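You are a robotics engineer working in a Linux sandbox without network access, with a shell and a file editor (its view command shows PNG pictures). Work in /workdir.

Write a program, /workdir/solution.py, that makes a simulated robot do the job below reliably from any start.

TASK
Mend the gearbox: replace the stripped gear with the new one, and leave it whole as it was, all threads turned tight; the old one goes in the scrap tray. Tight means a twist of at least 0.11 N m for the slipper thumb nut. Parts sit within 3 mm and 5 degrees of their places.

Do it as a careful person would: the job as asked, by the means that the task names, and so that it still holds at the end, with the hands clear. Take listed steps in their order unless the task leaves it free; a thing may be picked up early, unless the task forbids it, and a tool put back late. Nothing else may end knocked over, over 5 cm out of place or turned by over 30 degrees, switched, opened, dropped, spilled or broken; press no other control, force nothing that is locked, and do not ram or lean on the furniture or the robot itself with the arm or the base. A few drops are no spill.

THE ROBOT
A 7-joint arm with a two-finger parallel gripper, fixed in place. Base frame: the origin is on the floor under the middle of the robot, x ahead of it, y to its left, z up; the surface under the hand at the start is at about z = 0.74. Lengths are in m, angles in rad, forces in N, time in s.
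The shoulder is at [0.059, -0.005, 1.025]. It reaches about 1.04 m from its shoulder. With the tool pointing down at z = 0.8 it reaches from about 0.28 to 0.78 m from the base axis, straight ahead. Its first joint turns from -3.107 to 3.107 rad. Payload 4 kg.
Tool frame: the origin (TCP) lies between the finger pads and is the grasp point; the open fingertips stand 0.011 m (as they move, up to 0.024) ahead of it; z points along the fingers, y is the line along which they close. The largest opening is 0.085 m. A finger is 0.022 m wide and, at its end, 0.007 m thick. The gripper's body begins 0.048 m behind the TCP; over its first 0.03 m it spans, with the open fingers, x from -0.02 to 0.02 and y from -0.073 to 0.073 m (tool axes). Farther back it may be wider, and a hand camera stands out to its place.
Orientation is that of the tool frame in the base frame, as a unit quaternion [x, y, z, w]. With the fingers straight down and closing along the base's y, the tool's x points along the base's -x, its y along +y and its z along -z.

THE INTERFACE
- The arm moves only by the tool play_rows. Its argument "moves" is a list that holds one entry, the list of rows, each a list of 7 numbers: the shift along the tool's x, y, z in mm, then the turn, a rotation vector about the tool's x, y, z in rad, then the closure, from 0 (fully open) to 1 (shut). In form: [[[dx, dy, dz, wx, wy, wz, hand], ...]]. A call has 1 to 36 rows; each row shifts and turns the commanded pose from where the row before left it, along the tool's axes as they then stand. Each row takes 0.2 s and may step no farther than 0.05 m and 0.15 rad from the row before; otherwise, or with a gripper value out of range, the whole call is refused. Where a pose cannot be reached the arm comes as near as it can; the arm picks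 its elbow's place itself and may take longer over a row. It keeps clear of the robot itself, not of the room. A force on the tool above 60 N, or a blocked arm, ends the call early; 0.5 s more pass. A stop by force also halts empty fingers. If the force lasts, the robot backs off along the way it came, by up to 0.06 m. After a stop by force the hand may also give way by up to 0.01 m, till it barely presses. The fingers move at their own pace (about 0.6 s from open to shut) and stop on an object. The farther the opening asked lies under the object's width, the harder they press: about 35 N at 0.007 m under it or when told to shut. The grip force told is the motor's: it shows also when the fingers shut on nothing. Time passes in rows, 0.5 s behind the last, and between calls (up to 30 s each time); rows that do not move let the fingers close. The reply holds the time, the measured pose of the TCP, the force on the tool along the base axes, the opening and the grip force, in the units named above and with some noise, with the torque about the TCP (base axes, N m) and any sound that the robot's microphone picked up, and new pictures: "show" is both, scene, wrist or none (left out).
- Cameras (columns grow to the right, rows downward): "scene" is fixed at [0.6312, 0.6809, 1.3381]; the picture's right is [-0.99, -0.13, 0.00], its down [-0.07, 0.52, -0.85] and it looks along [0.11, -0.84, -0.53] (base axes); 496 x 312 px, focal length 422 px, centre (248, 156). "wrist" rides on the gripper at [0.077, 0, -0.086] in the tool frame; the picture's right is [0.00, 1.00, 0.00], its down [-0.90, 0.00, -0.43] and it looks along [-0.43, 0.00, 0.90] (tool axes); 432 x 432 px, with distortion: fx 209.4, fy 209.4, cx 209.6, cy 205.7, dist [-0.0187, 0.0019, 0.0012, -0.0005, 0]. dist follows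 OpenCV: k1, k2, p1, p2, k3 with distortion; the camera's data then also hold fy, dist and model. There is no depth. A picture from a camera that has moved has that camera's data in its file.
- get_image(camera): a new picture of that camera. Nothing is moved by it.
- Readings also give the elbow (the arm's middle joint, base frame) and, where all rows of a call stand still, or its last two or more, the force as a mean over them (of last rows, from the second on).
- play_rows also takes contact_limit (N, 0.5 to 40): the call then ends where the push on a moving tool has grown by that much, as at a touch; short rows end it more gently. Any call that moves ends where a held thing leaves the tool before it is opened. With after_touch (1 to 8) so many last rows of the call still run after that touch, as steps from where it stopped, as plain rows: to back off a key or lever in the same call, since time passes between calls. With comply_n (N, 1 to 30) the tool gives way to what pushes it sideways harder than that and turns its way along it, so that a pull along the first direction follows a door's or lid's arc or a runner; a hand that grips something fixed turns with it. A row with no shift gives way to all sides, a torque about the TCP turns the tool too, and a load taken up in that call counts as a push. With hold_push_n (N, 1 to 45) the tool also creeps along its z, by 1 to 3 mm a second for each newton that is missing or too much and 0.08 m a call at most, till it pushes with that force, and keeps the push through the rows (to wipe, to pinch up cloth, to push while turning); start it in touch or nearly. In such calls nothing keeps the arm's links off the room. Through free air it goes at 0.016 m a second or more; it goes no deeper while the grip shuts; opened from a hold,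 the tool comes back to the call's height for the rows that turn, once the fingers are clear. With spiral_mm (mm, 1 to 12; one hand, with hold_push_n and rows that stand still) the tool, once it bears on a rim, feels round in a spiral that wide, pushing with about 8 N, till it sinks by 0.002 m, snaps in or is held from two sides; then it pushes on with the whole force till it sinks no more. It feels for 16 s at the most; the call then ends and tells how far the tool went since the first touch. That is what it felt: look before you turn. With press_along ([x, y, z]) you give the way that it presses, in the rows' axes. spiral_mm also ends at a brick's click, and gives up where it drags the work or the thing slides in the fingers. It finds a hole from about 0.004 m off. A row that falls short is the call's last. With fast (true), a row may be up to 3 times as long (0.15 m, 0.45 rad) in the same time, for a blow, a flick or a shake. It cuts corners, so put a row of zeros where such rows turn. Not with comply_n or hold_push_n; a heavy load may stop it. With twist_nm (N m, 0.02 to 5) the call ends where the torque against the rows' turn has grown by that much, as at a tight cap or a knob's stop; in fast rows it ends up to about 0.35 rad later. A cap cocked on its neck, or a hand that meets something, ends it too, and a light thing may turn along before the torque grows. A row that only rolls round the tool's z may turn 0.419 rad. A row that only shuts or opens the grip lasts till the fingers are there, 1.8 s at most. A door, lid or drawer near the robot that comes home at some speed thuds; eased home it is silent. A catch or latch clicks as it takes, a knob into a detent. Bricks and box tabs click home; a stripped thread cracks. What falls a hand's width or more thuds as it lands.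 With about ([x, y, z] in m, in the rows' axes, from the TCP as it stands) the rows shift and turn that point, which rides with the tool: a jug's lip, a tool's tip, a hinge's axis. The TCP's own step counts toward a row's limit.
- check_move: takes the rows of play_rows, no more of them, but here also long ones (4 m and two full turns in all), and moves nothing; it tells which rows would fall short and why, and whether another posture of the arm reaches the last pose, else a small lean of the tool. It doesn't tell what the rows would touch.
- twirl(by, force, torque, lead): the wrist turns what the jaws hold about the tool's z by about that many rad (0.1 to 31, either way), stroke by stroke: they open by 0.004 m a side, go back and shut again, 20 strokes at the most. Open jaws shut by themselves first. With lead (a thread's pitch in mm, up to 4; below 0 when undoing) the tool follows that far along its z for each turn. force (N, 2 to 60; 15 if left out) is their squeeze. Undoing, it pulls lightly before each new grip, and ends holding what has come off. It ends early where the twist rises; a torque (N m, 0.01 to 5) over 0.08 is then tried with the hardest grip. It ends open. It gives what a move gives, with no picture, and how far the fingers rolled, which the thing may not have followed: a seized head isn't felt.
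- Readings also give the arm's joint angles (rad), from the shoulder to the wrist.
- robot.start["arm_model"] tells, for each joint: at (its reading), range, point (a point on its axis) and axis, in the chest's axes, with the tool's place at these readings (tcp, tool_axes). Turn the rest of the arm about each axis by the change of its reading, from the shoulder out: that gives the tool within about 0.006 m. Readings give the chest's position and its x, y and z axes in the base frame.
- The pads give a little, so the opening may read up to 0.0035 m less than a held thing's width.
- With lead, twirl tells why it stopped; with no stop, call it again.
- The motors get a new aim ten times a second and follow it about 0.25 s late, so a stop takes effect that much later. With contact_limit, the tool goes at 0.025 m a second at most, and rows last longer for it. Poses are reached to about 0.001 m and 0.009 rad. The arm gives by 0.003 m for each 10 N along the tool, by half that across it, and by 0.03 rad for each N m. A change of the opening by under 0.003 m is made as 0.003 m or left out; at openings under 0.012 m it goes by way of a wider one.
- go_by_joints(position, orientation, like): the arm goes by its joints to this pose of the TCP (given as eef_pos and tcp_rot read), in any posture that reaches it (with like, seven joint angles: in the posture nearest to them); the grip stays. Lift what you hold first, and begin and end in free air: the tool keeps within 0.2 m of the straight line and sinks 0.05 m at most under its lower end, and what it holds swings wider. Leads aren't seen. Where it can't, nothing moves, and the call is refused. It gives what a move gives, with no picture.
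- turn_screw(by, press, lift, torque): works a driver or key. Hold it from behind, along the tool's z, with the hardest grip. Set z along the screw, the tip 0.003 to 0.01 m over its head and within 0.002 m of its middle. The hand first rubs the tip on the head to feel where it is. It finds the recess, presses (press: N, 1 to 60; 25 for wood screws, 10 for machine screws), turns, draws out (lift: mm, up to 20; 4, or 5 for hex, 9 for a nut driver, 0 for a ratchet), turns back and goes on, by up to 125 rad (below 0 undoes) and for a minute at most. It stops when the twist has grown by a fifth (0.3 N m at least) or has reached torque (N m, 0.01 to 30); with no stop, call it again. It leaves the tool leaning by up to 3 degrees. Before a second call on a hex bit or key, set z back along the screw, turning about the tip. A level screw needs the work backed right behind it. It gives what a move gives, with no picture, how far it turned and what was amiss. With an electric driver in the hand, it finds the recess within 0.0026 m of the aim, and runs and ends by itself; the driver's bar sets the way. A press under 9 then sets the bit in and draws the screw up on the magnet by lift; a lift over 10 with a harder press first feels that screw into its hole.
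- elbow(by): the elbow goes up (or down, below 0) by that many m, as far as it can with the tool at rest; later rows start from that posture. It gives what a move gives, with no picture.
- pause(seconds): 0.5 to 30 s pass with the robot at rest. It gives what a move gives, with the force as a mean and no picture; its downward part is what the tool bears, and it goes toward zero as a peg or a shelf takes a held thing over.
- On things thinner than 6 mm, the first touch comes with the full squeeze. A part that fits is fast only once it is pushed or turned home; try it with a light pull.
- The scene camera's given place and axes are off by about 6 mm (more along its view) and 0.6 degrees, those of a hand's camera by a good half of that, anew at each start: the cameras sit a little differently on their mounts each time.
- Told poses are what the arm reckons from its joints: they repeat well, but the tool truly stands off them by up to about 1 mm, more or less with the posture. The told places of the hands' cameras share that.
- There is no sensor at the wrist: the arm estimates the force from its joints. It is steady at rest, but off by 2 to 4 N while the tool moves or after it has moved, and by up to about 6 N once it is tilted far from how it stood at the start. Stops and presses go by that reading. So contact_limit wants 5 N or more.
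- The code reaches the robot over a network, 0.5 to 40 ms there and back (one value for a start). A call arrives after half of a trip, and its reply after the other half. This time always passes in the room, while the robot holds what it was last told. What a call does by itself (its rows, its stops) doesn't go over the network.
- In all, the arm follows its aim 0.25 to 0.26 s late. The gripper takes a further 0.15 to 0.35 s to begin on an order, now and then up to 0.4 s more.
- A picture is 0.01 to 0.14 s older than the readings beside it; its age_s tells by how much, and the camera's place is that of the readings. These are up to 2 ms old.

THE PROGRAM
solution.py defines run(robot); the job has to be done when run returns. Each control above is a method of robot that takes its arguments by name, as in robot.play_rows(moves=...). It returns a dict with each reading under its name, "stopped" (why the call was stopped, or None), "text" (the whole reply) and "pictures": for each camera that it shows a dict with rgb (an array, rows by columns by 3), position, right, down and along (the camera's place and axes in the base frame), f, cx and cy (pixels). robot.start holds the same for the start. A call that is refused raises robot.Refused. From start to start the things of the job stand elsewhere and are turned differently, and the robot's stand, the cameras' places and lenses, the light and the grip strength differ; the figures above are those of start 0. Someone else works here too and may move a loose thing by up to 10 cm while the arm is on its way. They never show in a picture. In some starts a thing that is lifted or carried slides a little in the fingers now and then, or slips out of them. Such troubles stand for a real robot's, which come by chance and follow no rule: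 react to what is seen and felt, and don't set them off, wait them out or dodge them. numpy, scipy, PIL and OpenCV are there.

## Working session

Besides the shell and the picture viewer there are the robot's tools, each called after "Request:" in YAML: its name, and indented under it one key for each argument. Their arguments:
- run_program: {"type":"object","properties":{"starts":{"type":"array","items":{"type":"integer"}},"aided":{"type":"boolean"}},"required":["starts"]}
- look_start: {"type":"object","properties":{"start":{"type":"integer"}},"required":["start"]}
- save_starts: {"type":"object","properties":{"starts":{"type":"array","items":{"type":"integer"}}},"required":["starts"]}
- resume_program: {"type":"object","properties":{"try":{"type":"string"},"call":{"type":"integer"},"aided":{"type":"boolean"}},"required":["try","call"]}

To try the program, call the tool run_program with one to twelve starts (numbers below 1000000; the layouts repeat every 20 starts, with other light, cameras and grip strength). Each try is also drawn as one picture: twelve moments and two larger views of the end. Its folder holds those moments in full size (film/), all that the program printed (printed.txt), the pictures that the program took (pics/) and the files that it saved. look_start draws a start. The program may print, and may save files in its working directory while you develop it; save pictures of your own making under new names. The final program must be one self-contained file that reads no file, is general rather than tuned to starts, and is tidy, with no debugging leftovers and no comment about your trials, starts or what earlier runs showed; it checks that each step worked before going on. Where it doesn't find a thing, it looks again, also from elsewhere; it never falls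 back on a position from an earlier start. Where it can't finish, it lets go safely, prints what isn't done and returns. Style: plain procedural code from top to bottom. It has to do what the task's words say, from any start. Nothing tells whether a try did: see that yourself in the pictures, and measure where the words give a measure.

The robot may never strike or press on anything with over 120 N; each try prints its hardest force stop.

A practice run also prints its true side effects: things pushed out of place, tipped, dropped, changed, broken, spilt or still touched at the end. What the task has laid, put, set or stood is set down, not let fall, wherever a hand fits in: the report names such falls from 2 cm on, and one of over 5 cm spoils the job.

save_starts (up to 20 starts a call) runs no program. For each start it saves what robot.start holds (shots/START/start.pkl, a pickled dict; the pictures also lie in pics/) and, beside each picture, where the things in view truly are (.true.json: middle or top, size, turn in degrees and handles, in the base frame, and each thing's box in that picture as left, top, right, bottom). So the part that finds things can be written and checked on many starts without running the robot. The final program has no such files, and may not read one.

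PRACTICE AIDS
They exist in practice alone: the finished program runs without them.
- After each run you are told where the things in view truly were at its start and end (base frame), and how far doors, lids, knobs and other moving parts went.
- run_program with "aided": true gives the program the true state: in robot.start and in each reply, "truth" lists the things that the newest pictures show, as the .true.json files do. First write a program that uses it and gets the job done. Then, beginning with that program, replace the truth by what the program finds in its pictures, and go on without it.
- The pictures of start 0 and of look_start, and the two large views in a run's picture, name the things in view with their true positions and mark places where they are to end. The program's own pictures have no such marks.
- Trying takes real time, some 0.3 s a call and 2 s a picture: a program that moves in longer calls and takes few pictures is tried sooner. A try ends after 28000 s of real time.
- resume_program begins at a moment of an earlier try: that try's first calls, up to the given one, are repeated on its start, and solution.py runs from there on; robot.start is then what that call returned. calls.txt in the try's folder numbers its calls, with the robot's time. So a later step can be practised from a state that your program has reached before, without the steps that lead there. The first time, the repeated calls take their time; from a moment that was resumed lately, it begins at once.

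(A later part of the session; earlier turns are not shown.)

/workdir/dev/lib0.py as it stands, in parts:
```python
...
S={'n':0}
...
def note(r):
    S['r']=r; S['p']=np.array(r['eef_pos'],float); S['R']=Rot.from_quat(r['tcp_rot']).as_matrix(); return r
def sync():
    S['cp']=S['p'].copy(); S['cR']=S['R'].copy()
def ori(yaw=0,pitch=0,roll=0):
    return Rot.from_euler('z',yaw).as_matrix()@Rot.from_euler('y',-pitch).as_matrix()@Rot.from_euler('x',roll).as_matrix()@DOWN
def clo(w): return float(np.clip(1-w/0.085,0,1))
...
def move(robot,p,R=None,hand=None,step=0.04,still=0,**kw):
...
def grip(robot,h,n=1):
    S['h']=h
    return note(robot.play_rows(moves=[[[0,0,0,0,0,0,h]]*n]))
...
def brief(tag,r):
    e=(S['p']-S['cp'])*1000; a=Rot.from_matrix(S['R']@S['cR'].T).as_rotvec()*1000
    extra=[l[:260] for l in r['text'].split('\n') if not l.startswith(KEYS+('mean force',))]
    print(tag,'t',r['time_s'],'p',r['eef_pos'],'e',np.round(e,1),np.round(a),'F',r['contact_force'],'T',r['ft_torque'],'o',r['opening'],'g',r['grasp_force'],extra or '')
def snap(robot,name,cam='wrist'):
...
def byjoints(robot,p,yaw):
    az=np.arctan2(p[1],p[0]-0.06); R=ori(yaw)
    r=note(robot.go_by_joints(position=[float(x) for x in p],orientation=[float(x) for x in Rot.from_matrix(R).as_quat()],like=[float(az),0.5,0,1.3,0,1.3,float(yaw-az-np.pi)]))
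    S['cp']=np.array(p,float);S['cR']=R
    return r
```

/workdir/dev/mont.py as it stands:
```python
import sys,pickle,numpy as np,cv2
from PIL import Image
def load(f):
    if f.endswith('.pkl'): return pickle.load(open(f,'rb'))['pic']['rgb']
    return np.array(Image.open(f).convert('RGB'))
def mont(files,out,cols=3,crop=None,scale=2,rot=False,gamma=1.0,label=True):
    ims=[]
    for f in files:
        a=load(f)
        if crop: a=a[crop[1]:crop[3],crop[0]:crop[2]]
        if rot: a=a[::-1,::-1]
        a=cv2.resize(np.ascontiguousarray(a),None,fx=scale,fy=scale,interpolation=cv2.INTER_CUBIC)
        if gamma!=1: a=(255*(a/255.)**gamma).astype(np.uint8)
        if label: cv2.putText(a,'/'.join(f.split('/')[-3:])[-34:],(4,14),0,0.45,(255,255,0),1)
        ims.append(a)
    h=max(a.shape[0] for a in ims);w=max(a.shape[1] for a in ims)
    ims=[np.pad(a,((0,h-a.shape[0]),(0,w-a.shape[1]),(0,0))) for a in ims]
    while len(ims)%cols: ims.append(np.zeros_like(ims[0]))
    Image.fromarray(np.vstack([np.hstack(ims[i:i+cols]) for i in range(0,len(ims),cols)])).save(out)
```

```bash
cd /workdir; d=$(ls -d runs/* | tail -1); echo $d; grep -v "^over\|^side" $d/printed.txt | sed 's/ T \[[^]]*\]//; s/ t [0-9.]* p / /' | cut -c1-250
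```

```text
runs/005_start1
twirl [0.6397, -0.1, 0.8772] e [-1.  -0.2  5.8] [-2. -4. -2.] F [-1.1, 0.9, -1.5] o 0.0196 g 38.8 ['fingers rolled: -3.142', 'strokes: 2', 'stopped: it has come off its thread and is still held']
       tw new gear [0.625, 0.055, 0.761] [0.043, 0.043, 0.006] -90.0 0 [0.758, 0.764]
       tw slipper plate [0.64, -0.1, 0.823] [0.032, 0.032, 0.011] -90.0 0 [0.818, 0.829]
       tw slipper spring [0.64, -0.1, 0.835] [0.013, 0.012, 0.013] -90.0 0 [0.829, 0.842]
       tw slipper thumb nut [0.64, -0.1, 0.857] [0.02, 0.02, 0.01] -19.0 1 [0.851, 0.862]
       tw gear cover [0.501, 0.012, 0.767] [0.069, 0.054, 0.054] -90.0 0 [0.74, 0.794]
       tw stripped gear [0.64, -0.1, 0.815] [0.043, 0.043, 0.006] -90.0 0 [0.811, 0.818]
up [0.6402, -0.0997, 0.9073] e [0.5 0.3 0.1] [ 0.  2. -0.] F [2.0, 1.4, -0.6] o 0.0196 g 38.5 
       nutup slipper thumb nut [0.641, -0.1, 0.887] [0.02, 0.02, 0.01] -19.0 1 [0.882, 0.892]
j [0.6394, -0.0999, 0.9296] e [-0.6  0.1 -0.4] [0. 3. 0.] F [-0.9, 1.4, -1.4] o 0.0196 g 38.6 
       nutup slipper thumb nut [0.639, -0.1, 0.909] [0.02, 0.02, 0.01] 79.0 1 [0.904, 0.914]
dn [0.5, -0.06, 0.7769] e [ 0.   0.  -0.1] [-1.  1.  0.] F [0.7, 1.0, 0.8] o 0.0196 g 38.6 
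       nut_held slipper thumb nut [0.5, -0.06, 0.757] [0.02, 0.02, 0.01] 79.0 1 [0.751, 0.762]
dn [0.5001, -0.06, 0.7655] e [0.1 0.  0. ] [-1.  4.  0.] F [-0.6, 0.6, 2.1] o 0.0196 g 38.9 ["stopped in row 8: the force on the tool changed by as much as was asked; the commanded pose now lies on the row's line, as far along as the tool got"]
open [0.5001, -0.0599, 0.7654] e [ 0.1  0.1 -0.1] [-1.  4.  0.] F [-0.3, 0.6, 1.5] o 0.0357 g 0.1 
up [0.5001, -0.0597, 0.8] e [0.1 0.3 0. ] [-1.  1.  0.] F [-0.2, 1.8, 0.0] o 0.0357 g 0.0 
       nut_park slipper thumb nut [0.5, -0.06, 0.745] [0.02, 0.02, 0.01] 79.0 0 [0.74, 0.75]
up [0.4999, -0.06, 0.9205] e [-0.1  0.   0.5] [-3.  0.  0.] F [0.8, 0.3, -0.5] o 0.0357 g 0.1 
dn [0.6402, -0.1003, 0.89] e [ 0.2 -0.3  0. ] [-4. -1. -3.] F [-0.1, 1.9, -1.2] o 0.0281 g 0.1 
dn [0.6404, -0.1002, 0.8562] e [ 0.4 -0.2  0.2] [-1. -1. -3.] F [-0.8, 1.4, 0.0] o 0.0281 g 0.1 
grip [0.6403, -0.1001, 0.856] e [ 0.3 -0.1  0. ] [-1. -1. -3.] F [-0.7, 1.3, -0.1] o 0.012 g 16.9 
       springheld slipper spring [0.64, -0.1, 0.836] [0.013, 0.012, 0.013] -90.0 0 [0.829, 0.842]
up [0.6397, -0.1006, 0.9002] e [-0.3 -0.6  0.2] [-1. -4. -3.] F [-0.8, 0.0, -1.4] o 0.012 g 18.4 
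       springup slipper spring [0.64, -0.1, 0.88] [0.013, 0.012, 0.013] -90.0 0 [0.873, 0.886]
dn [0.5001, -0.1297, 0.7792] e [0.1 0.3 0.2] [-1. -4. -1.] F [0.2, 0.0, 0.4] o 0.012 g 18.4 
       spring_held slipper spring [0.5, -0.13, 0.759] [0.013, 0.012, 0.013] -90.0 0 [0.752, 0.766]
dn [0.5005, -0.1298, 0.7669] e [0.5 0.2 0. ] [-1. -1. -3.] F [0.4, 0.5, 1.4] o 0.012 g 18.6 ["stopped in row 9: the force on the tool changed by as much as was asked; the commanded pose now lies on the row's line, as far along as the tool got"]
open [0.5005, -0.1298, 0.7669] e [0.5 0.2 0. ] [-1. -1. -3.] F [0.2, 0.4, 1.2] o 0.0283 g 0.0 
up [0.5002, -0.1296, 0.8005] e [0.2 0.4 0.5] [-1. -4. -3.] F [0.4, 1.1, -1.0] o 0.0283 g 0.1 
       spring_park slipper spring [0.501, -0.13, 0.746] [0.013, 0.012, 0.013] -90.0 0 [0.74, 0.753]
up [0.5001, -0.1303, 0.9204] e [ 0.1 -0.3  0.4] [-3. -6. -3.] F [0.0, 2.0, -1.4] o 0.0283 g 0.0 
dn [0.6406, -0.1003, 0.8906] e [ 0.6 -0.3  0.6] [-3.  0.  3.] F [-0.4, 0.8, 1.1] o 0.0304 g 0.1 
dn [0.6402, -0.1005, 0.8465] e [ 0.2 -0.5  0. ] [0. 0. 0.] F [-0.1, 0.4, 0.8] o 0.0304 g 0.0 
grip [0.6402, -0.1005, 0.8466] e [ 0.2 -0.5  0.1] [0. 0. 0.] F [0.1, 0.3, 1.0] o 0.0161 g 38.7 
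up [0.64, -0.0997, 0.9014] e [0.  0.3 1.4] [0. 0. 0.] F [-0.6, 1.8, -0.9] o 0.0161 g 38.8 
       plateup slipper plate [0.64, -0.1, 0.878] [0.032, 0.032, 0.011] -90.0 0 [0.873, 0.884]
dn [0.5001, -0.1995, 0.7812] e [0.1 0.5 0.2] [-1. -1.  0.] F [0.7, 1.9, -0.4] o 0.0161 g 38.1 
       plate_held slipper plate [0.5, -0.199, 0.758] [0.032, 0.032, 0.011] -90.0 0 [0.752, 0.763]
dn [0.5007, -0.1996, 0.7687] e [0.7 0.4 0. ] [-1. -1.  0.] F [0.0, 1.9, 0.5] o 0.0161 g 39.0 ["stopped in row 10: the force on the tool changed by as much as was asked; the commanded pose now lies on the row's line, as far along as the tool got"]
open [0.5007, -0.1996, 0.7687] e [0.7 0.4 0. ] [0. 0. 0.] F [0.3, 2.0, 0.3] o 0.0304 g 0.1 
up [0.5006, -0.1998, 0.8003] e [0.6 0.2 0.3] [-1. -1.  0.] F [0.8, 1.6, 0.0] o 0.0304 g 0.1 
       plate_park slipper plate [0.501, -0.199, 0.745] [0.032, 0.032, 0.011] -90.0 0 [0.74, 0.751]
up [0.5, -0.2003, 0.9203] e [ 0.  -0.3  0.3] [-1. -4.  0.] F [-0.2, 1.0, -1.1] o 0.0304 g 0.0 
dn [0.6399, -0.0999, 0.8905] e [-0.1  0.1  0.5] [-1.  1.  0.] F [-0.9, 0.2, 1.1] o 0.0584 g 0.1 
dn [0.6399, -0.1, 0.832] e [-0.1  0.  -0.5] [-1.  1.  0.] F [0.6, 1.8, 0.8] o 0.0584 g 0.0 
grip [0.6399, -0.1001, 0.832] e [-0.1 -0.1 -0.5] [-1.  1.  0.] F [0.8, 1.8, 0.7] o 0.0432 g 38.8 
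up [0.6403, -0.0996, 0.8998] e [ 0.3  0.4 -0.2] [-1.  1.  0.] F [0.6, 1.6, -0.2] o 0.0432 g 38.3 
       gearup stripped gear [0.64, -0.1, 0.883] [0.043, 0.043, 0.006] -90.0 0 [0.879, 0.886]
dn [0.6307, -0.2853, 0.7795] e [ 0.7 -0.3  0.5] [-3.  0.  0.] F [0.8, 1.1, 1.1] o 0.0432 g 39.1 
       gear_held stripped gear [0.63, -0.285, 0.762] [0.043, 0.043, 0.006] -90.0 0 [0.759, 0.766]
       gear_held bearing carton [0.98, -0.54, 0.765] [0.15, 0.12, 0.05] -95.0 0 [0.74, 0.79]
dn [0.6306, -0.285, 0.7662] e [0.6 0.  0. ] [-1.  1.  0.] F [-1.2, 1.9, 1.0] o 0.0432 g 38.5 ["stopped in row 10: the force on the tool changed by as much as was asked; the commanded pose now lies on the row's line, as far along as the tool got"]
open [0.6306, -0.285, 0.7662] e [0.6 0.  0. ] [-1.  1.  0.] F [-1.2, 1.9, 0.7] o 0.0552 g 0.0 
up [0.6294, -0.2846, 0.7997] e [-0.6  0.4 -0.3] [-1.  1.  0.] F [0.7, 1.4, -0.5] o 0.0547 g 0.1 
       gear_park stripped gear [0.63, -0.285, 0.747] [0.043, 0.043, 0.006] -90.0 0 [0.744, 0.75]
up [0.6305, -0.2849, 0.9186] e [ 0.5  0.1 -1.4] [-1.  1.  0.] F [-0.5, 0.6, 0.8] o 0.0547 g 0.0 
dn [0.6402, -0.1001, 0.8899] e [ 0.2 -0.1 -0.1] [1. 4. 3.] F [-0.7, 1.4, -1.3] o 0.0849 g 0.0 
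dn [0.626, 0.0555, 0.8101] e [1.  0.5 0.1] [0. 3. 3.] F [-1.4, 0.8, 1.0] o 0.058 g 0.1 
dn [0.6252, 0.0548, 0.7794] e [ 0.2 -0.2  0.4] [0. 3. 0.] F [0.2, 1.8, 1.8] o 0.058 g 0.0 
grip [0.6252, 0.0548, 0.7796] e [ 0.2 -0.2  0.6] [0. 3. 0.] F [0.2, 1.7, 2.0] o 0.0432 g 38.6 
       newheld new gear [0.625, 0.055, 0.761] [0.043, 0.043, 0.006] -90.0 1 [0.758, 0.765]
up [0.6253, 0.055, 0.8105] e [0.3 0.  0.5] [0. 3. 0.] F [0.7, 0.5, -1.2] o 0.0432 g 38.6 
       newup new gear [0.625, 0.055, 0.792] [0.043, 0.043, 0.006] -90.0 1 [0.789, 0.796]
up [0.6253, 0.0553, 0.9006] e [0.3 0.3 0.6] [0. 3. 3.] F [0.8, 0.7, -0.5] o 0.0432 g 38.4 
dn [0.6409, -0.1001, 0.8814] e [ 0.9 -0.1  1.4] [-0. -3.  0.] F [0.5, -0.2, 1.0] o 0.0432 g 39.2 
       newover new gear [0.641, -0.1, 0.863] [0.043, 0.043, 0.006] -90.0 1 [0.859, 0.867]
```

```bash
cd /workdir; ls runs/005_start1/*.pkl | xargs -n1 basename | tr '\n' ' '; python3 -c "
import sys,glob; sys.path.insert(0,'dev')
from mont import *
fs=sorted(glob.glob('runs/005_start1/*.pkl'))
mont([fs[i] for i in (2,3,4,5,7,8,9,11,12,14,16,18,19,22,24,25,26,27,28,30,31)],'pics/m2.png',7,crop=(160,170,270,320),scale=2.6,rot=True,gamma=0.8)
"; tail -3 runs/005_start1/calls.txt
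```

```text
00_tw.pkl 01_nutup.pkl 02_nutup.pkl 03_nut_held.pkl 04_nut_park.pkl 05_side.pkl 06_spring.pkl 07_spring.pkl 08_springheld.pkl 09_springup.pkl 10_spring_held.pkl 11_spring_park.pkl 12_side.pkl 13_plate.pkl 14_plate.pkl 15_plateheld.pkl 16_plateup.pkl 17_plate_held.pkl 18_plate_park.pkl 19_gear.pkl 20_gear.pkl 21_gearheld.pkl 22_gearup.pkl 23_gear_held.pkl 24_gear_park.pkl 25_side.pkl 26_bare.pkl 27_new.pkl 28_new.pkl 29_newheld.pkl 30_newup.pkl 31_newover.pkl 152 404.2 s play_rows
153 404.9 s play_rows
154 404.9 s get_image
```

View /workdir/pics/m2.png

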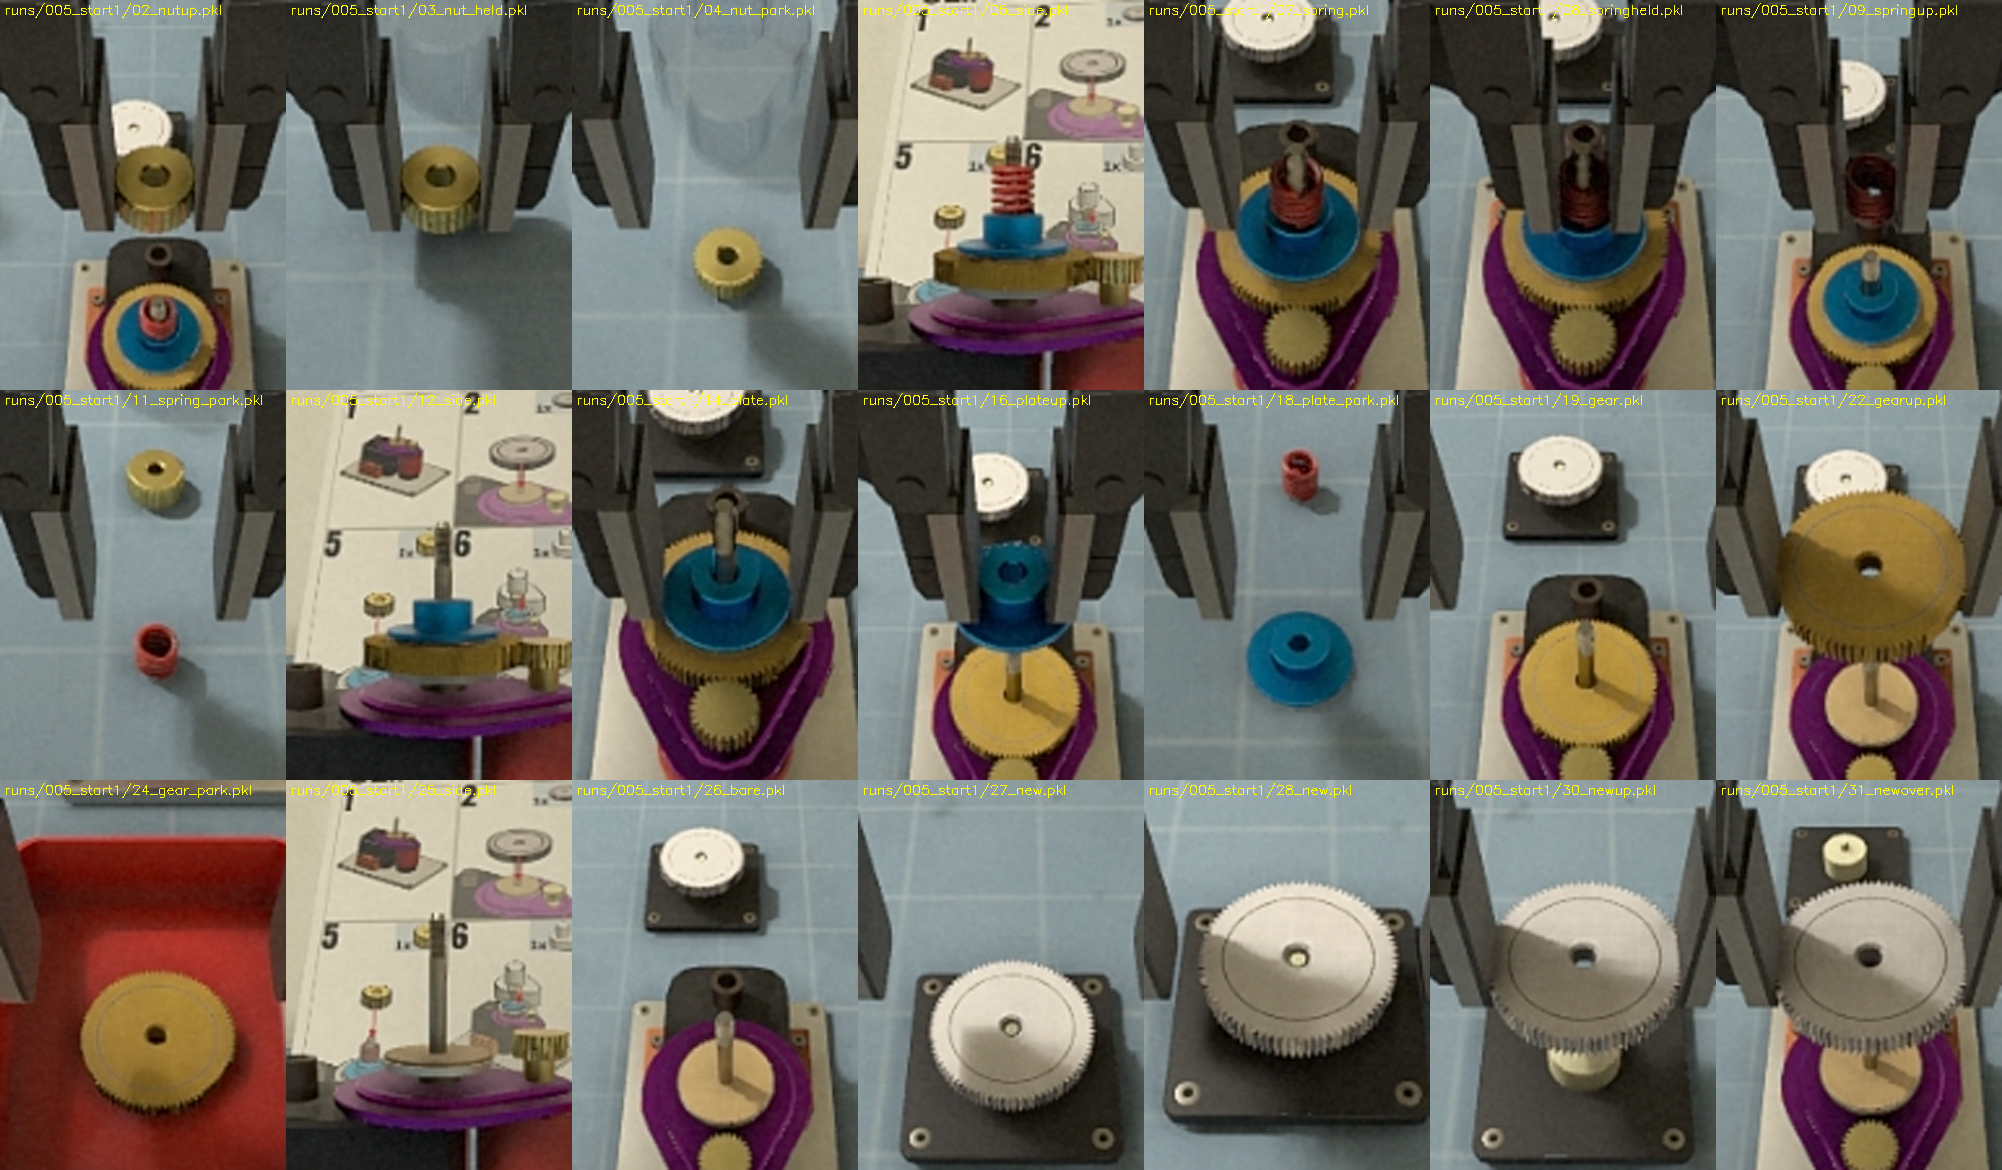

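```bash
cd /workdir; cat > dev/e4.py <<'EOF'
def run(robot):
    note(robot.pause(seconds=0.5)); sync(); S['h']=1
    g=np.array([0.64,-0.1,0])
    Z=lambda z,o=g: o+[0,0,z]
    R=ori(np.pi/2)
    S['cp']=Z(0.88);S['cR']=R
    def probe(z0,z1,offs,name):
        for d in offs:
            o=g+[d[0]/1000,d[1]/1000,0]
            move(robot,Z(z0,o),R)
            r=move(robot,Z(z1,o),R,step=0.002,contact_limit=5)
            print(name,d,np.round((S['p']-g)*1000,1),r['contact_force'],r['opening'],'STOP' if r['stopped'] else '')
            move(robot,Z(z0,o),R,step=0.005)
    OF=[(0,0),(0.6,0),(1.2,0),(1.8,0),(2.5,0),(0,0.6),(0,1.2),(0,1.8),(0,2.5),(0,-1.2),(0,-1.8),(-1.2,0),(-1.8,0)]
    probe(0.877,0.862,OF,'gear'); snap(robot,'afterprobe')
    move(robot,Z(0.877),R)
    brief('dn',move(robot,Z(0.828),R,step=0.002,contact_limit=6)); snap(robot,'gearin')
    brief('dn',move(robot,Z(0.828),R,step=0.002,contact_limit=6)); snap(robot,'gearin')
    brief('open',grip(robot,clo(0.056)))
    brief('up',move(robot,Z(0.89),R)); snap(robot,'geardone')
    def fetch(pk,z,w,h,name):
        move(robot,Z(0.92),R);move(robot,Z(0.92,pk),R,hand=clo(w))
        move(robot,Z(z+0.02,pk),R); move(robot,Z(z,pk),R,step=0.005,contact_limit=8)
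        brief('grip',grip(robot,h))
        move(robot,Z(0.92,pk),R);move(robot,Z(0.92),R); snap(robot,name+'_held')
    fetch(np.array([0.5007,-0.1995,0]),0.7687,0.03,1,'plate')
    probe(0.886,0.872,OF[:9],'plate')
    move(robot,Z(0.886),R)
    brief('dn',move(robot,Z(0.840),R,step=0.002,contact_limit=6)); snap(robot,'platein')
    brief('open',grip(robot,clo(0.03)))
    brief('up',move(robot,Z(0.89),R)); snap(robot,'platedone')
    fetch(np.array([0.5005,-0.1298,0]),0.7669,0.028,clo(0.009),'spring')
    probe(0.884,0.870,OF[:9],'spring')
    move(robot,Z(0.884),R)
    brief('dn',move(robot,Z(0.850),R,step=0.002,contact_limit=6)); snap(robot,'springin')
    brief('open',grip(robot,clo(0.028)))
    brief('up',move(robot,Z(0.89),R)); snap(robot,'springdone')
    fetch(np.array([0.5001,-0.06,0]),0.7655,0.035,1,'nut')
    probe(0.881,0.866,OF[:9],'nut')
    move(robot,Z(0.881),R)
    brief('dn',move(robot,Z(0.866),R,step=0.002,contact_limit=5)); snap(robot,'nutin')
    for i in range(4):
        r=note(robot.twirl(by=14,lead=0.8,force=30,torque=0.14)); brief('twirl',r); snap(robot,'tw')
        if r['stopped'] or 'stopped' in r['text']: break
EOF
cat dev/lib0.py dev/e4.py > solution.py
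```

```text
(no output)
```

Request:
resume_program:
  try: "005_start1"
  call: 154
  aided: true

```text
start 1: the program ran to its end; ended at 804 s after 175 calls; force stops 0; side effects: none; picture: runs/006_start1/film.png
truly, at the start (base frame, m): new gear middle [0.625, 0.055, 0.761], turned -90.0 degrees; slipper plate middle [0.64, -0.1, 0.823], turned -90.0 degrees; slipper thumb nut middle [0.64, -0.1, 0.847], turned -90.0 degrees; gear cover middle [0.64, -0.108, 0.828], turned -90.0 degrees; stripped gear middle [0.64, -0.1, 0.815], turned -90.0 degrees; scrap tray top [0.63, -0.285, 0.744], turned -90.0 degrees
truly, at the end (base frame, m): new gear middle [0.64, -0.1, 0.815], turned -90.0 degrees; slipper plate middle [0.64, -0.1, 0.823], turned -90.0 degrees; slipper spring middle [0.64, -0.1, 0.835], turned -90.0 degrees; slipper thumb nut middle [0.64, -0.1, 0.847], turned -43.0 degrees; gear cover middle [0.501, 0.012, 0.767], turned -90.0 degrees; stripped gear middle [0.63, -0.285, 0.747], turned -90.0 degrees; scrap tray top [0.63, -0.285, 0.744], turned -90.0 degrees; scrap tray middle [0.63, -0.285, 0.754], turned -90.0 degrees; leaflet middle [0.929, -0.209, 0.873], turned -98.0 degrees
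s far along as the tool got"]
       springin slipper spring [0.64, -0.1, 0.835] [0.013, 0.012, 0.013] -90.0 0 [0.829, 0.842]
open t 565.6 p [0.6403, -0.1001, 0.8548] e [ 0.3 -0.1  0. ] [-3.  0.  0.] F [0.0, 1.4, 2.0] T [-0.25, 0.09, 0.12] o 0.0283 g 0.0 
up t 566.4 p [0.6406, -0.0998, 0.8905] e [0.6 0.2 0.5] [-1. -1.  0.] F [0.0, 1.4, 0.6] T [-0.32, 0.14, 0.04] o 0.0283 g 0.1 
grip t 572.6 p [0.5011, -0.0598, 0.7657] e [1.  0.2 0.2] [-4. -1.  0.] F [0.1, 1.1, 0.9] T [-0.22, 0.19, 0.06] o 0.0191 g 39.4 
       nut_held slipper thumb nut [0.64, -0.099, 0.899] [0.02, 0.02, 0.01] 77.0 1 [0.894, 0.904]
nut (0, 0) [-1.000e-01 -2.000e-01  8.719e+02] [-1.3, 1.4, 0.8] 0.0191 STOP
nut (0.6, 0) [  1.1   0.  874.6] [-0.8, 0.1, 1.3] 0.0191 STOP
nut (1.2, 0) [ 1.400e+00 -2.000e-01  8.748e+02] [-1.4, 0.7, 0.9] 0.0191 STOP
nut (1.8, 0) [2.100e+00 5.000e-01 8.755e+02] [-0.5, 0.6, 0.7] 0.0191 STOP
nut (2.5, 0) [2.500e+00 1.000e-01 8.756e+02] [-1.2, -0.2, -0.4] 0.0191 STOP
nut (0, 0.6) [-1.000e-01 -2.000e-01  8.724e+02] [-0.8, 0.3, 0.0] 0.0191 STOP
nut (0, 1.2) [4.000e-01 6.000e-01 8.743e+02] [-1.9, 0.9, 0.6] 0.0191 STOP
nut (0, 1.8) [4.000e-01 1.000e+00 8.749e+02] [-1.0, 1.0, 1.4] 0.0191 STOP
nut (0, 2.5) [3.000e-01 2.200e+00 8.756e+02] [-0.6, 1.6, 1.2] 0.0191 STOP
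dn t 609.0 p [0.6399, -0.1, 0.8721] e [-0.1  0.   0. ] [-1.  1.  0.] F [-2.4, 1.4, -1.8] T [-0.26, -0.13, 0.1] o 0.0191 g 39.2 ["stopped in row 6: the force on the tool changed by as much as was asked; the commanded pose now lies on the row's line, as far along as the tool got"]
       nutin slipper thumb nut [0.64, -0.1, 0.852] [0.02, 0.02, 0.01] 76.0 0 [0.847, 0.857]
twirl t 669.2 p [0.6395, -0.0998, 0.8722] e [-0.5  0.2  0.1] [    5.   -11. -1439.] F [-0.5, 0.7, 0.0] T [-0.18, 0.1, 0.09] o 0.0297 g 0.0 ['fingers rolled: 13.998', 'strokes: 6']
       tw slipper thumb nut [0.64, -0.1, 0.85] [0.02, 0.02, 0.01] -7.0 0 [0.845, 0.855]
twirl t 739.4 p [0.6399, -0.1002, 0.8706] e [-0.1 -0.2 -1.5] [ -7.  -4. 267.] F [0.6, 0.2, -0.4] T [-0.1, 0.27, 0.08] o 0.0297 g 0.1 ['fingers rolled: 13.998', 'strokes: 6']
       tw slipper thumb nut [0.64, -0.1, 0.848] [0.02, 0.02, 0.01] -89.0 0 [0.843, 0.853]
twirl t 804.0 p [0.64, -0.1, 0.8687] e [ 0.   0.  -3.4] [ -12.  -12. 1080.] F [-0.1, 1.3, 0.8] T [-0.25, 0.14, 0.13] o 0.0297 g 0.0 ['fingers rolled: 11.694', 'strokes: 7', 'stopped: the twist at the wrist rose to the torque asked for']
       tw slipper thumb nut [0.64, -0.1, 0.847] [0.02, 0.02, 0.01] -43.0 0 [0.842, 0.852]
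```

```bash
cd /workdir; d=$(ls -d runs/* | tail -1); echo $d; grep -v "^over\|^side" $d/printed.txt | sed 's/ t [0-9.]* p / /; s/: the force on the tool changed.*//' | cut -c1-280
```

```text
runs/006_start1
gear (0, 0) [-3.000e-01  1.000e-01  8.614e+02] [0.4, 0.8, -0.3] 0.0432 
gear (0.6, 0) [ 4.0e-01 -5.0e-01  8.7e+02] [-0.4, 1.6, -0.3] 0.0432 STOP
gear (1.2, 0) [ 1.600e+00 -3.000e-01  8.718e+02] [0.0, 2.1, 0.3] 0.0432 STOP
gear (1.8, 0) [ 1.100e+00 -3.000e-01  8.709e+02] [-0.3, 1.7, 0.8] 0.0432 STOP
gear (2.5, 0) [  2.3   0.  871.9] [-1.1, 2.4, 1.5] 0.0432 STOP
gear (0, 0.6) [ 1.0e-01 -2.0e-01  8.7e+02] [-1.4, 1.4, -0.4] 0.0432 STOP
gear (0, 1.2) [ 0.0e+00 -2.0e-01  8.7e+02] [-1.2, -1.8, -1.5] 0.0432 STOP
gear (0, 1.8) [3.00e-01 1.90e+00 8.72e+02] [-0.2, 0.5, -0.9] 0.0432 STOP
gear (0, 2.5) [8.00e-01 2.60e+00 8.72e+02] [-0.1, 1.3, -0.1] 0.0432 STOP
gear (0, -1.2) [ 4.000e-01 -8.000e-01  8.705e+02] [1.0, 1.6, -0.7] 0.0432 STOP
gear (0, -1.8) [ 2.000e-01 -1.300e+00  8.705e+02] [-0.3, 0.3, 0.3] 0.0432 STOP
gear (-1.2, 0) [-9.000e-01 -7.000e-01  8.621e+02] [1.8, 0.4, 1.6] 0.0432 
gear (-1.8, 0) [-6.000e-01 -6.000e-01  8.625e+02] [2.8, 1.2, 2.0] 0.0432 
       afterprobe new gear [0.638, -0.1, 0.858] [0.043, 0.043, 0.006] -90.0 1 [0.855, 0.862]
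       afterprobe slipper plate [0.5, -0.2, 0.745] [0.032, 0.032, 0.011] -90.0 0 [0.74, 0.751]
       afterprobe slipper spring [0.5, -0.13, 0.746] [0.013, 0.012, 0.013] -90.0 0 [0.74, 0.753]
       afterprobe slipper thumb nut [0.5, -0.06, 0.745] [0.02, 0.02, 0.01] 79.0 0 [0.74, 0.75]
       afterprobe gear cover [0.501, 0.012, 0.767] [0.069, 0.054, 0.054] -90.0 0 [0.74, 0.794]
       afterprobe stripped gear [0.63, -0.285, 0.747] [0.043, 0.043, 0.006] -90.0 0 [0.744, 0.75]
dn [0.64, -0.1002, 0.8336] e [ 0.  -0.2  0. ] [-3.  0.  0.] F [-0.4, -0.4, 1.5] T [-0.13, 0.0, -0.01] o 0.0432 g 38.7 ["stopped in row 25
       gearin new gear [0.64, -0.1, 0.815] [0.043, 0.043, 0.006] -90.0 1 [0.811, 0.819]
dn [0.6399, -0.1001, 0.8336] e [-0.1 -0.1  0. ] [-3.  0. -1.] F [0.0, 0.2, 1.3] T [-0.1, 0.03, -0.02] o 0.0432 g 38.1 ["stopped in row 3
open [0.6399, -0.1001, 0.8336] e [-0.1 -0.1  0. ] [-3.  0. -1.] F [0.2, 0.5, 1.2] T [-0.09, -0.01, -0.01] o 0.0559 g 0.1 
up [0.6398, -0.1001, 0.8908] e [-0.2 -0.1  0.8] [-1. -1.  0.] F [-1.1, 0.8, 0.3] T [-0.23, -0.03, -0.07] o 0.0559 g 0.2 
       geardone new gear [0.64, -0.1, 0.815] [0.043, 0.043, 0.006] -90.0 0 [0.811, 0.818]
grip [0.5006, -0.1994, 0.7684] e [-0.1  0.1 -0.3] [-3.  0.  0.] F [0.1, 1.7, 1.2] T [-0.24, 0.2, 0.11] o 0.0161 g 39.1 
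       plate_held slipper plate [0.64, -0.1, 0.897] [0.032, 0.032, 0.011] -90.0 0 [0.891, 0.903]
plate (0, 0) [2.000e-01 4.000e-01 8.711e+02] [0.8, 1.2, 1.1] 0.0161 
plate (0.6, 0) [6.000e-01 4.000e-01 8.767e+02] [-1.1, 0.1, 0.7] 0.0161 STOP
plate (1.2, 0) [9.00e-01 5.00e-01 8.77e+02] [0.1, 0.0, 1.2] 0.0161 STOP
plate (1.8, 0) [1.60e+00 4.00e-01 8.78e+02] [0.2, 0.4, 1.6] 0.0161 STOP
plate (2.5, 0) [2.900e+00 1.000e-01 8.781e+02] [0.4, 1.0, 2.2] 0.0161 STOP
plate (0, 0.6) [5.000e-01 5.000e-01 8.716e+02] [-0.8, 2.5, 1.6] 0.0161 
plate (0, 1.2) [0.000e+00 8.000e-01 8.716e+02] [-0.8, 1.7, 1.8] 0.0161 
plate (0, 1.8) [4.000e-01 1.200e+00 8.766e+02] [0.3, 2.3, -0.1] 0.0161 STOP
plate (0, 2.5) [-1.000e-01  1.600e+00  8.771e+02] [-1.3, 0.2, 0.3] 0.0161 STOP
dn [0.6402, -0.0995, 0.846] e [0.2 0.5 0. ] [-3.  0.  0.] F [-0.1, 1.8, 1.7] T [-0.32, 0.03, 0.16] o 0.0161 g 39.7 ["stopped in row 24
       platein slipper plate [0.64, -0.1, 0.824] [0.032, 0.032, 0.011] -90.0 0 [0.818, 0.829]
open [0.6402, -0.0995, 0.8459] e [ 0.2  0.5 -0.1] [-3.  0.  0.] F [0.1, 1.7, 1.1] T [-0.3, 0.03, 0.17] o 0.0304 g 0.0 
up [0.6397, -0.1, 0.8904] e [-0.3  0.   0.4] [-3.  0.  0.] F [0.1, 1.1, 0.5] T [-0.17, 0.06, 0.03] o 0.0304 g 0.1 
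       platedone slipper plate [0.64, -0.1, 0.823] [0.032, 0.032, 0.011] -90.0 0 [0.818, 0.829]
grip [0.5009, -0.1298, 0.7668] e [ 0.4  0.  -0.1] [-1. -1.  0.] F [-0.1, 1.7, 1.0] T [-0.31, 0.05, 0.06] o 0.012 g 18.3 
       spring_held slipper spring [0.641, -0.1, 0.901] [0.013, 0.012, 0.013] -90.0 0 [0.894, 0.907]
spring (0, 0) [3.000e-01 0.000e+00 8.696e+02] [-0.2, 0.4, 1.4] 0.012 
spring (0.6, 0) [1.600e+00 2.000e-01 8.686e+02] [-0.4, 0.6, 1.9] 0.012 
spring (1.2, 0) [ 1.800e+00 -2.000e-01  8.694e+02] [-0.7, 2.5, 1.6] 0.012 
spring (1.8, 0) [1.900e+00 2.000e-01 8.742e+02] [-0.8, 0.7, 0.8] 0.012 STOP
spring (2.5, 0) [1.900e+00 2.000e-01 8.747e+02] [-0.7, 0.6, 1.2] 0.012 STOP
spring (0, 0.6) [6.000e-01 5.000e-01 8.693e+02] [-0.1, 1.0, 1.0] 0.012 
spring (0, 1.2) [7.00e-01 1.80e+00 8.69e+02] [-0.5, 0.5, 0.8] 0.012 
spring (0, 1.8) [3.000e-01 1.600e+00 8.693e+02] [0.5, 1.3, -0.1] 0.012 
spring (0, 2.5) [2.000e-01 2.100e+00 8.689e+02] [0.0, -0.6, 2.1] 0.012 
dn [0.6403, -0.1001, 0.8548] e [ 0.3 -0.1  0. ] [-3.  0.  0.] F [-0.2, 1.3, 2.3] T [-0.22, 0.08, 0.12] o 0.012 g 18.6 ["stopped in row 18
       springin slipper spring [0.64, -0.1, 0.835] [0.013, 0.012, 0.013] -90.0 0 [0.829, 0.842]
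open [0.6403, -0.1001, 0.8548] e [ 0.3 -0.1  0. ] [-3.  0.  0.] F [0.0, 1.4, 2.0] T [-0.25, 0.09, 0.12] o 0.0283 g 0.0 
up [0.6406, -0.0998, 0.8905] e [0.6 0.2 0.5] [-1. -1.  0.] F [0.0, 1.4, 0.6] T [-0.32, 0.14, 0.04] o 0.0283 g 0.1 
grip [0.5011, -0.0598, 0.7657] e [1.  0.2 0.2] [-4. -1.  0.] F [0.1, 1.1, 0.9] T [-0.22, 0.19, 0.06] o 0.0191 g 39.4 
       nut_held slipper thumb nut [0.64, -0.099, 0.899] [0.02, 0.02, 0.01] 77.0 1 [0.894, 0.904]
nut (0, 0) [-1.000e-01 -2.000e-01  8.719e+02] [-1.3, 1.4, 0.8] 0.0191 STOP
nut (0.6, 0) [  1.1   0.  874.6] [-0.8, 0.1, 1.3] 0.0191 STOP
nut (1.2, 0) [ 1.400e+00 -2.000e-01  8.748e+02] [-1.4, 0.7, 0.9] 0.0191 STOP
nut (1.8, 0) [2.100e+00 5.000e-01 8.755e+02] [-0.5, 0.6, 0.7] 0.0191 STOP
nut (2.5, 0) [2.500e+00 1.000e-01 8.756e+02] [-1.2, -0.2, -0.4] 0.0191 STOP
nut (0, 0.6) [-1.000e-01 -2.000e-01  8.724e+02] [-0.8, 0.3, 0.0] 0.0191 STOP
nut (0, 1.2) [4.000e-01 6.000e-01 8.743e+02] [-1.9, 0.9, 0.6] 0.0191 STOP
nut (0, 1.8) [4.000e-01 1.000e+00 8.749e+02] [-1.0, 1.0, 1.4] 0.0191 STOP
nut (0, 2.5) [3.000e-01 2.200e+00 8.756e+02] [-0.6, 1.6, 1.2] 0.0191 STOP
dn [0.6399, -0.1, 0.8721] e [-0.1  0.   0. ] [-1.  1.  0.] F [-2.4, 1.4, -1.8] T [-0.26, -0.13, 0.1] o 0.0191 g 39.2 ["stopped in row 6
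       nutin slipper thumb nut [0.64, -0.1, 0.852] [0.02, 0.02, 0.01] 76.0 0 [0.847, 0.857]
twirl [0.6395, -0.0998, 0.8722] e [-0.5  0.2  0.1] [    5.   -11. -1439.] F [-0.5, 0.7, 0.0] T [-0.18, 0.1, 0.09] o 0.0297 g 0.0 ['fingers rolled: 13.998', 'strokes: 6']
       tw slipper thumb nut [0.64, -0.1, 0.85] [0.02, 0.02, 0.01] -7.0 0 [0.845, 0.855]
twirl [0.6399, -0.1002, 0.8706] e [-0.1 -0.2 -1.5] [ -7.  -4. 267.] F [0.6, 0.2, -0.4] T [-0.1, 0.27, 0.08] o 0.0297 g 0.1 ['fingers rolled: 13.998', 'strokes: 6']
       tw slipper thumb nut [0.64, -0.1, 0.848] [0.02, 0.02, 0.01] -89.0 0 [0.843, 0.853]
twirl [0.64, -0.1, 0.8687] e [ 0.   0.  -3.4] [ -12.  -12. 1080.] F [-0.1, 1.3, 0.8] T [-0.25, 0.14, 0.13] o 0.0297 g 0.0 ['fingers rolled: 11.694', 'strokes: 7', 'stopped: the twist at the wrist rose to the torque asked for']
       tw slipper thumb nut [0.64, -0.1, 0.847] [0.02, 0.02, 0.01] -43.0 0 [0.842, 0.852]
```

```bash
cd /workdir; tail -2 runs/006_start1/calls.txt; cat > dev/e5.py <<'EOF'
def run(robot):
    np.set_printoptions(suppress=True)
    note(robot.pause(seconds=0.5)); sync(); S['h']=clo(0.03)
    g=np.array([0.64,-0.1,0])
    Z=lambda z,o=g: o+[0,0,z]
    R=ori(np.pi/2)
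    move(robot,Z(0.92),R)
    byjoints(robot,Z(0.92),np.pi/2)
    pk=np.array([0.5004,0.0199,0])
    move(robot,Z(0.92,pk),R,hand=clo(0.045)); move(robot,Z(0.82,pk),R); move(robot,Z(0.7997,pk),R,step=0.005,contact_limit=8)
    brief('grip',grip(robot,1)); move(robot,Z(0.93,pk),R);move(robot,Z(0.93),R); snap(robot,'cover')
    for d in [(0,0,0),(1,0,0),(2,0,0),(3,0,0),(0,1,0),(0,2,0),(0,3,0),(0,0,0.04),(0,0,0.08),(0,0,0.15)]:
        o=g+[d[0]/1000,d[1]/1000,0]
        move(robot,Z(0.92,o),ori(np.pi/2+d[2]))
        r=move(robot,Z(0.855,o),step=0.002,contact_limit=5)
        print('cover',d,np.round((S['p']-g)*1000,1),r['contact_force'],r['opening'],'STOP' if r['stopped'] else '',[l for l in r['text'].split('\n') if 'heard' in l])
        r=move(robot,Z(0.92,o),step=0.005);print([l for l in r['text'].split('\n') if 'heard' in l])
        snap(robot,'cover')
    move(robot,Z(0.92),R)
    r=move(robot,Z(0.855),step=0.002,contact_limit=5); brief('touch',r)
    for i in range(8):
        brief('push',move(robot,S['cp']-[0,0,0.001],still=2))
    snap(robot,'coverin')
    brief('up',move(robot,Z(0.93),step=0.005))
    move(robot,Z(0.93,pk),R);move(robot,Z(0.81,pk),R);move(robot,Z(0.79,pk),R,step=0.002,contact_limit=5);grip(robot,clo(0.045));move(robot,Z(0.93,pk),R)
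    R=ori(4.5)
    move(robot,Z(0.92),R,hand=clo(0.032)); move(robot,Z(0.868),R,step=0.005)
    def tq(tag):
        r=note(robot.play_rows(moves=[[[0,0,0,0,0,0,S['h']]]*3])); print(tag,'yaw',round(np.degrees(np.arctan2(-S['R'][1,0],-S['R'][0,0])),1),r['ft_torque'],r['contact_force'],r['eef_pos'][2],[l for l in r['text'].split('\n') if 'heard' in l or 'mean' in l])
    tq('open')
    for i in range(3): note(robot.play_rows(moves=[[[0,0,0,0,0,0.03,S['h']]]])); tq('free')
    grip(robot,1); tq('shut')
    for i in range(45):
        r=note(robot.play_rows(moves=[[[0,0,0,0,0,0.05,1]]])); 
        if 'heard' in r['text']: print(r['text'])
        tq(i)
        if i%5==4: snap(robot,'t')
EOF
cat dev/lib0.py dev/e5.py > solution.py
```

```text
328 804.0 s twirl
329 804.1 s get_image
```

Request:
resume_program:
  try: "006_start1"
  call: 329
  aided: true

```text
start 1: the program ran to its end; ended at 1039 s after 177 calls; force stops 0; side effects: gb nut is still touched; picture: runs/007_start1/film.png
truly, at the start (base frame, m): new gear middle [0.625, 0.055, 0.761], turned -90.0 degrees; slipper plate middle [0.64, -0.1, 0.823], turned -90.0 degrees; slipper thumb nut middle [0.64, -0.1, 0.847], turned -90.0 degrees; gear cover middle [0.64, -0.108, 0.828], turned -90.0 degrees; stripped gear middle [0.64, -0.1, 0.815], turned -90.0 degrees; scrap tray top [0.63, -0.285, 0.744], turned -90.0 degrees
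truly, at the end (base frame, m): new gear middle [0.64, -0.1, 0.815], turned -90.0 degrees; slipper plate middle [0.64, -0.1, 0.823], turned -90.0 degrees; slipper spring middle [0.64, -0.1, 0.835], turned -90.0 degrees; slipper thumb nut middle [0.64, -0.1, 0.847], turned -72.0 degrees; gear cover middle [0.5, 0.013, 0.767], turned -95.0 degrees; stripped gear middle [0.63, -0.285, 0.747], turned -90.0 degrees; scrap tray top [0.63, -0.285, 0.744], turned -90.0 degrees; scrap tray middle [0.63, -0.285, 0.754], turned -90.0 degrees; leaflet middle [0.929, -0.209, 0.873], turned -98.0 degrees
04, 0.09, -0.07] [-0.1, 0.7, 0.8] 0.8693 ['mean force: [0.23, 0.68, 0.39]']
22 yaw -172.7 [-0.32, 0.17, 0.06] [-0.6, 0.7, 0.6] 0.8692 ['mean force: [-0.05, 0.47, 0.08]']
23 yaw -175.6 [-0.18, 0.18, 0.11] [0.3, 0.8, 0.1] 0.8692 ['mean force: [0.2, 0.8, 0.08]']
24 yaw -178.6 [-0.02, 0.08, 0.19] [0.2, 0.7, 0.0] 0.8692 ['mean force: [0.17, 0.68, 0.03]']
       t slipper thumb nut [0.64, -0.1, 0.847] [0.02, 0.02, 0.01] -69.0 0 [0.842, 0.852]
25 yaw 178.7 [-0.01, -0.01, 0.24] [-0.5, -0.3, -0.2] 0.8692 ['mean force: [-0.5, -0.45, -0.24]']
26 yaw 175.8 [-0.04, 0.07, 0.11] [-0.2, -0.7, -0.2] 0.8691 ['mean force: [0.12, -0.51, -0.14]']
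27 yaw 173.0 [-0.23, 0.15, 0.18] [0.7, 0.6, 0.4] 0.8691 ['mean force: [0.93, 0.41, 0.17]']
28 yaw 169.8 [0.03, 0.03, 0.03] [0.7, 0.5, -0.4] 0.869 ['mean force: [0.46, 0.83, -0.47]']
29 yaw 166.9 [-0.02, -0.07, 0.13] [-1.0, 1.1, -0.1] 0.869 ['mean force: [-0.94, 1.67, 0.0]']
       t slipper thumb nut [0.64, -0.1, 0.847] [0.02, 0.02, 0.01] -70.0 0 [0.842, 0.852]
30 yaw 164.1 [-0.14, 0.02, 0.1] [-0.6, 2.0, -0.5] 0.869 ['mean force: [-0.81, 1.53, -0.53]']
31 yaw 161.2 [-0.24, -0.13, -0.13] [-0.5, 2.3, -0.7] 0.869 ['mean force: [-0.58, 2.49, -0.61]']
32 yaw 158.4 [-0.25, 0.07, -0.1] [0.0, 1.8, -0.5] 0.869 ['mean force: [0.34, 1.93, -0.91]']
33 yaw 155.6 [-0.36, 0.18, 0.09] [1.1, 1.9, 0.2] 0.869 ['mean force: [0.66, 1.71, 0.25]']
34 yaw 152.7 [-0.2, 0.04, 0.07] [-0.1, 1.1, -0.4] 0.869 ['mean force: [-0.01, 1.21, -0.24]']
35 yaw 149.9 [-0.06, 0.03, 0.07] [-0.6, 0.5, 0.3] 0.869 ['mean force: [0.18, 0.54, -0.31]']
36 yaw 147.1 [-0.27, 0.04, 0.11] [-0.8, -1.2, -1.0] 0.869 ['mean force: [-0.8, -1.32, -0.73]']
37 yaw 144.1 [-0.41, 0.29, 0.06] [-0.2, 0.5, -1.7] 0.869 ['mean force: [-0.11, 0.28, -1.69]']
38 yaw 141.5 [-0.3, 0.06, 0.07] [0.1, -1.9, -1.4] 0.869 ['mean force: [-0.81, -1.93, -1.25]']
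39 yaw 138.4 [-0.26, 0.11, 0.12] [-0.2, -2.4, -0.7] 0.869 ['mean force: [-0.46, -2.51, -0.7]']
       t slipper thumb nut [0.64, -0.1, 0.847] [0.02, 0.02, 0.01] -72.0 0 [0.842, 0.852]
40 yaw 135.4 [-0.03, 0.08, 0.14] [-1.1, -2.1, -0.4] 0.8689 ['mean force: [-1.34, -2.18, -0.22]']
41 yaw 132.8 [-0.03, 0.1, 0.08] [-1.1, -2.4, -1.2] 0.8689 ['mean force: [-1.64, -2.49, -0.89]']
42 yaw 129.9 [-0.03, 0.09, 0.01] [-2.3, -3.4, 0.0] 0.8689 ['mean force: [-1.86, -3.42, -0.49]']
43 yaw 126.8 [-0.11, 0.37, 0.0] [-1.3, -2.7, -0.3] 0.8688 ['mean force: [-1.16, -2.69, -0.32]']
44 yaw 123.9 [-0.09, 0.3, 0.09] [-0.9, -2.9, -0.3] 0.8687 ['mean force: [-0.95, -2.87, 0.0]']
```

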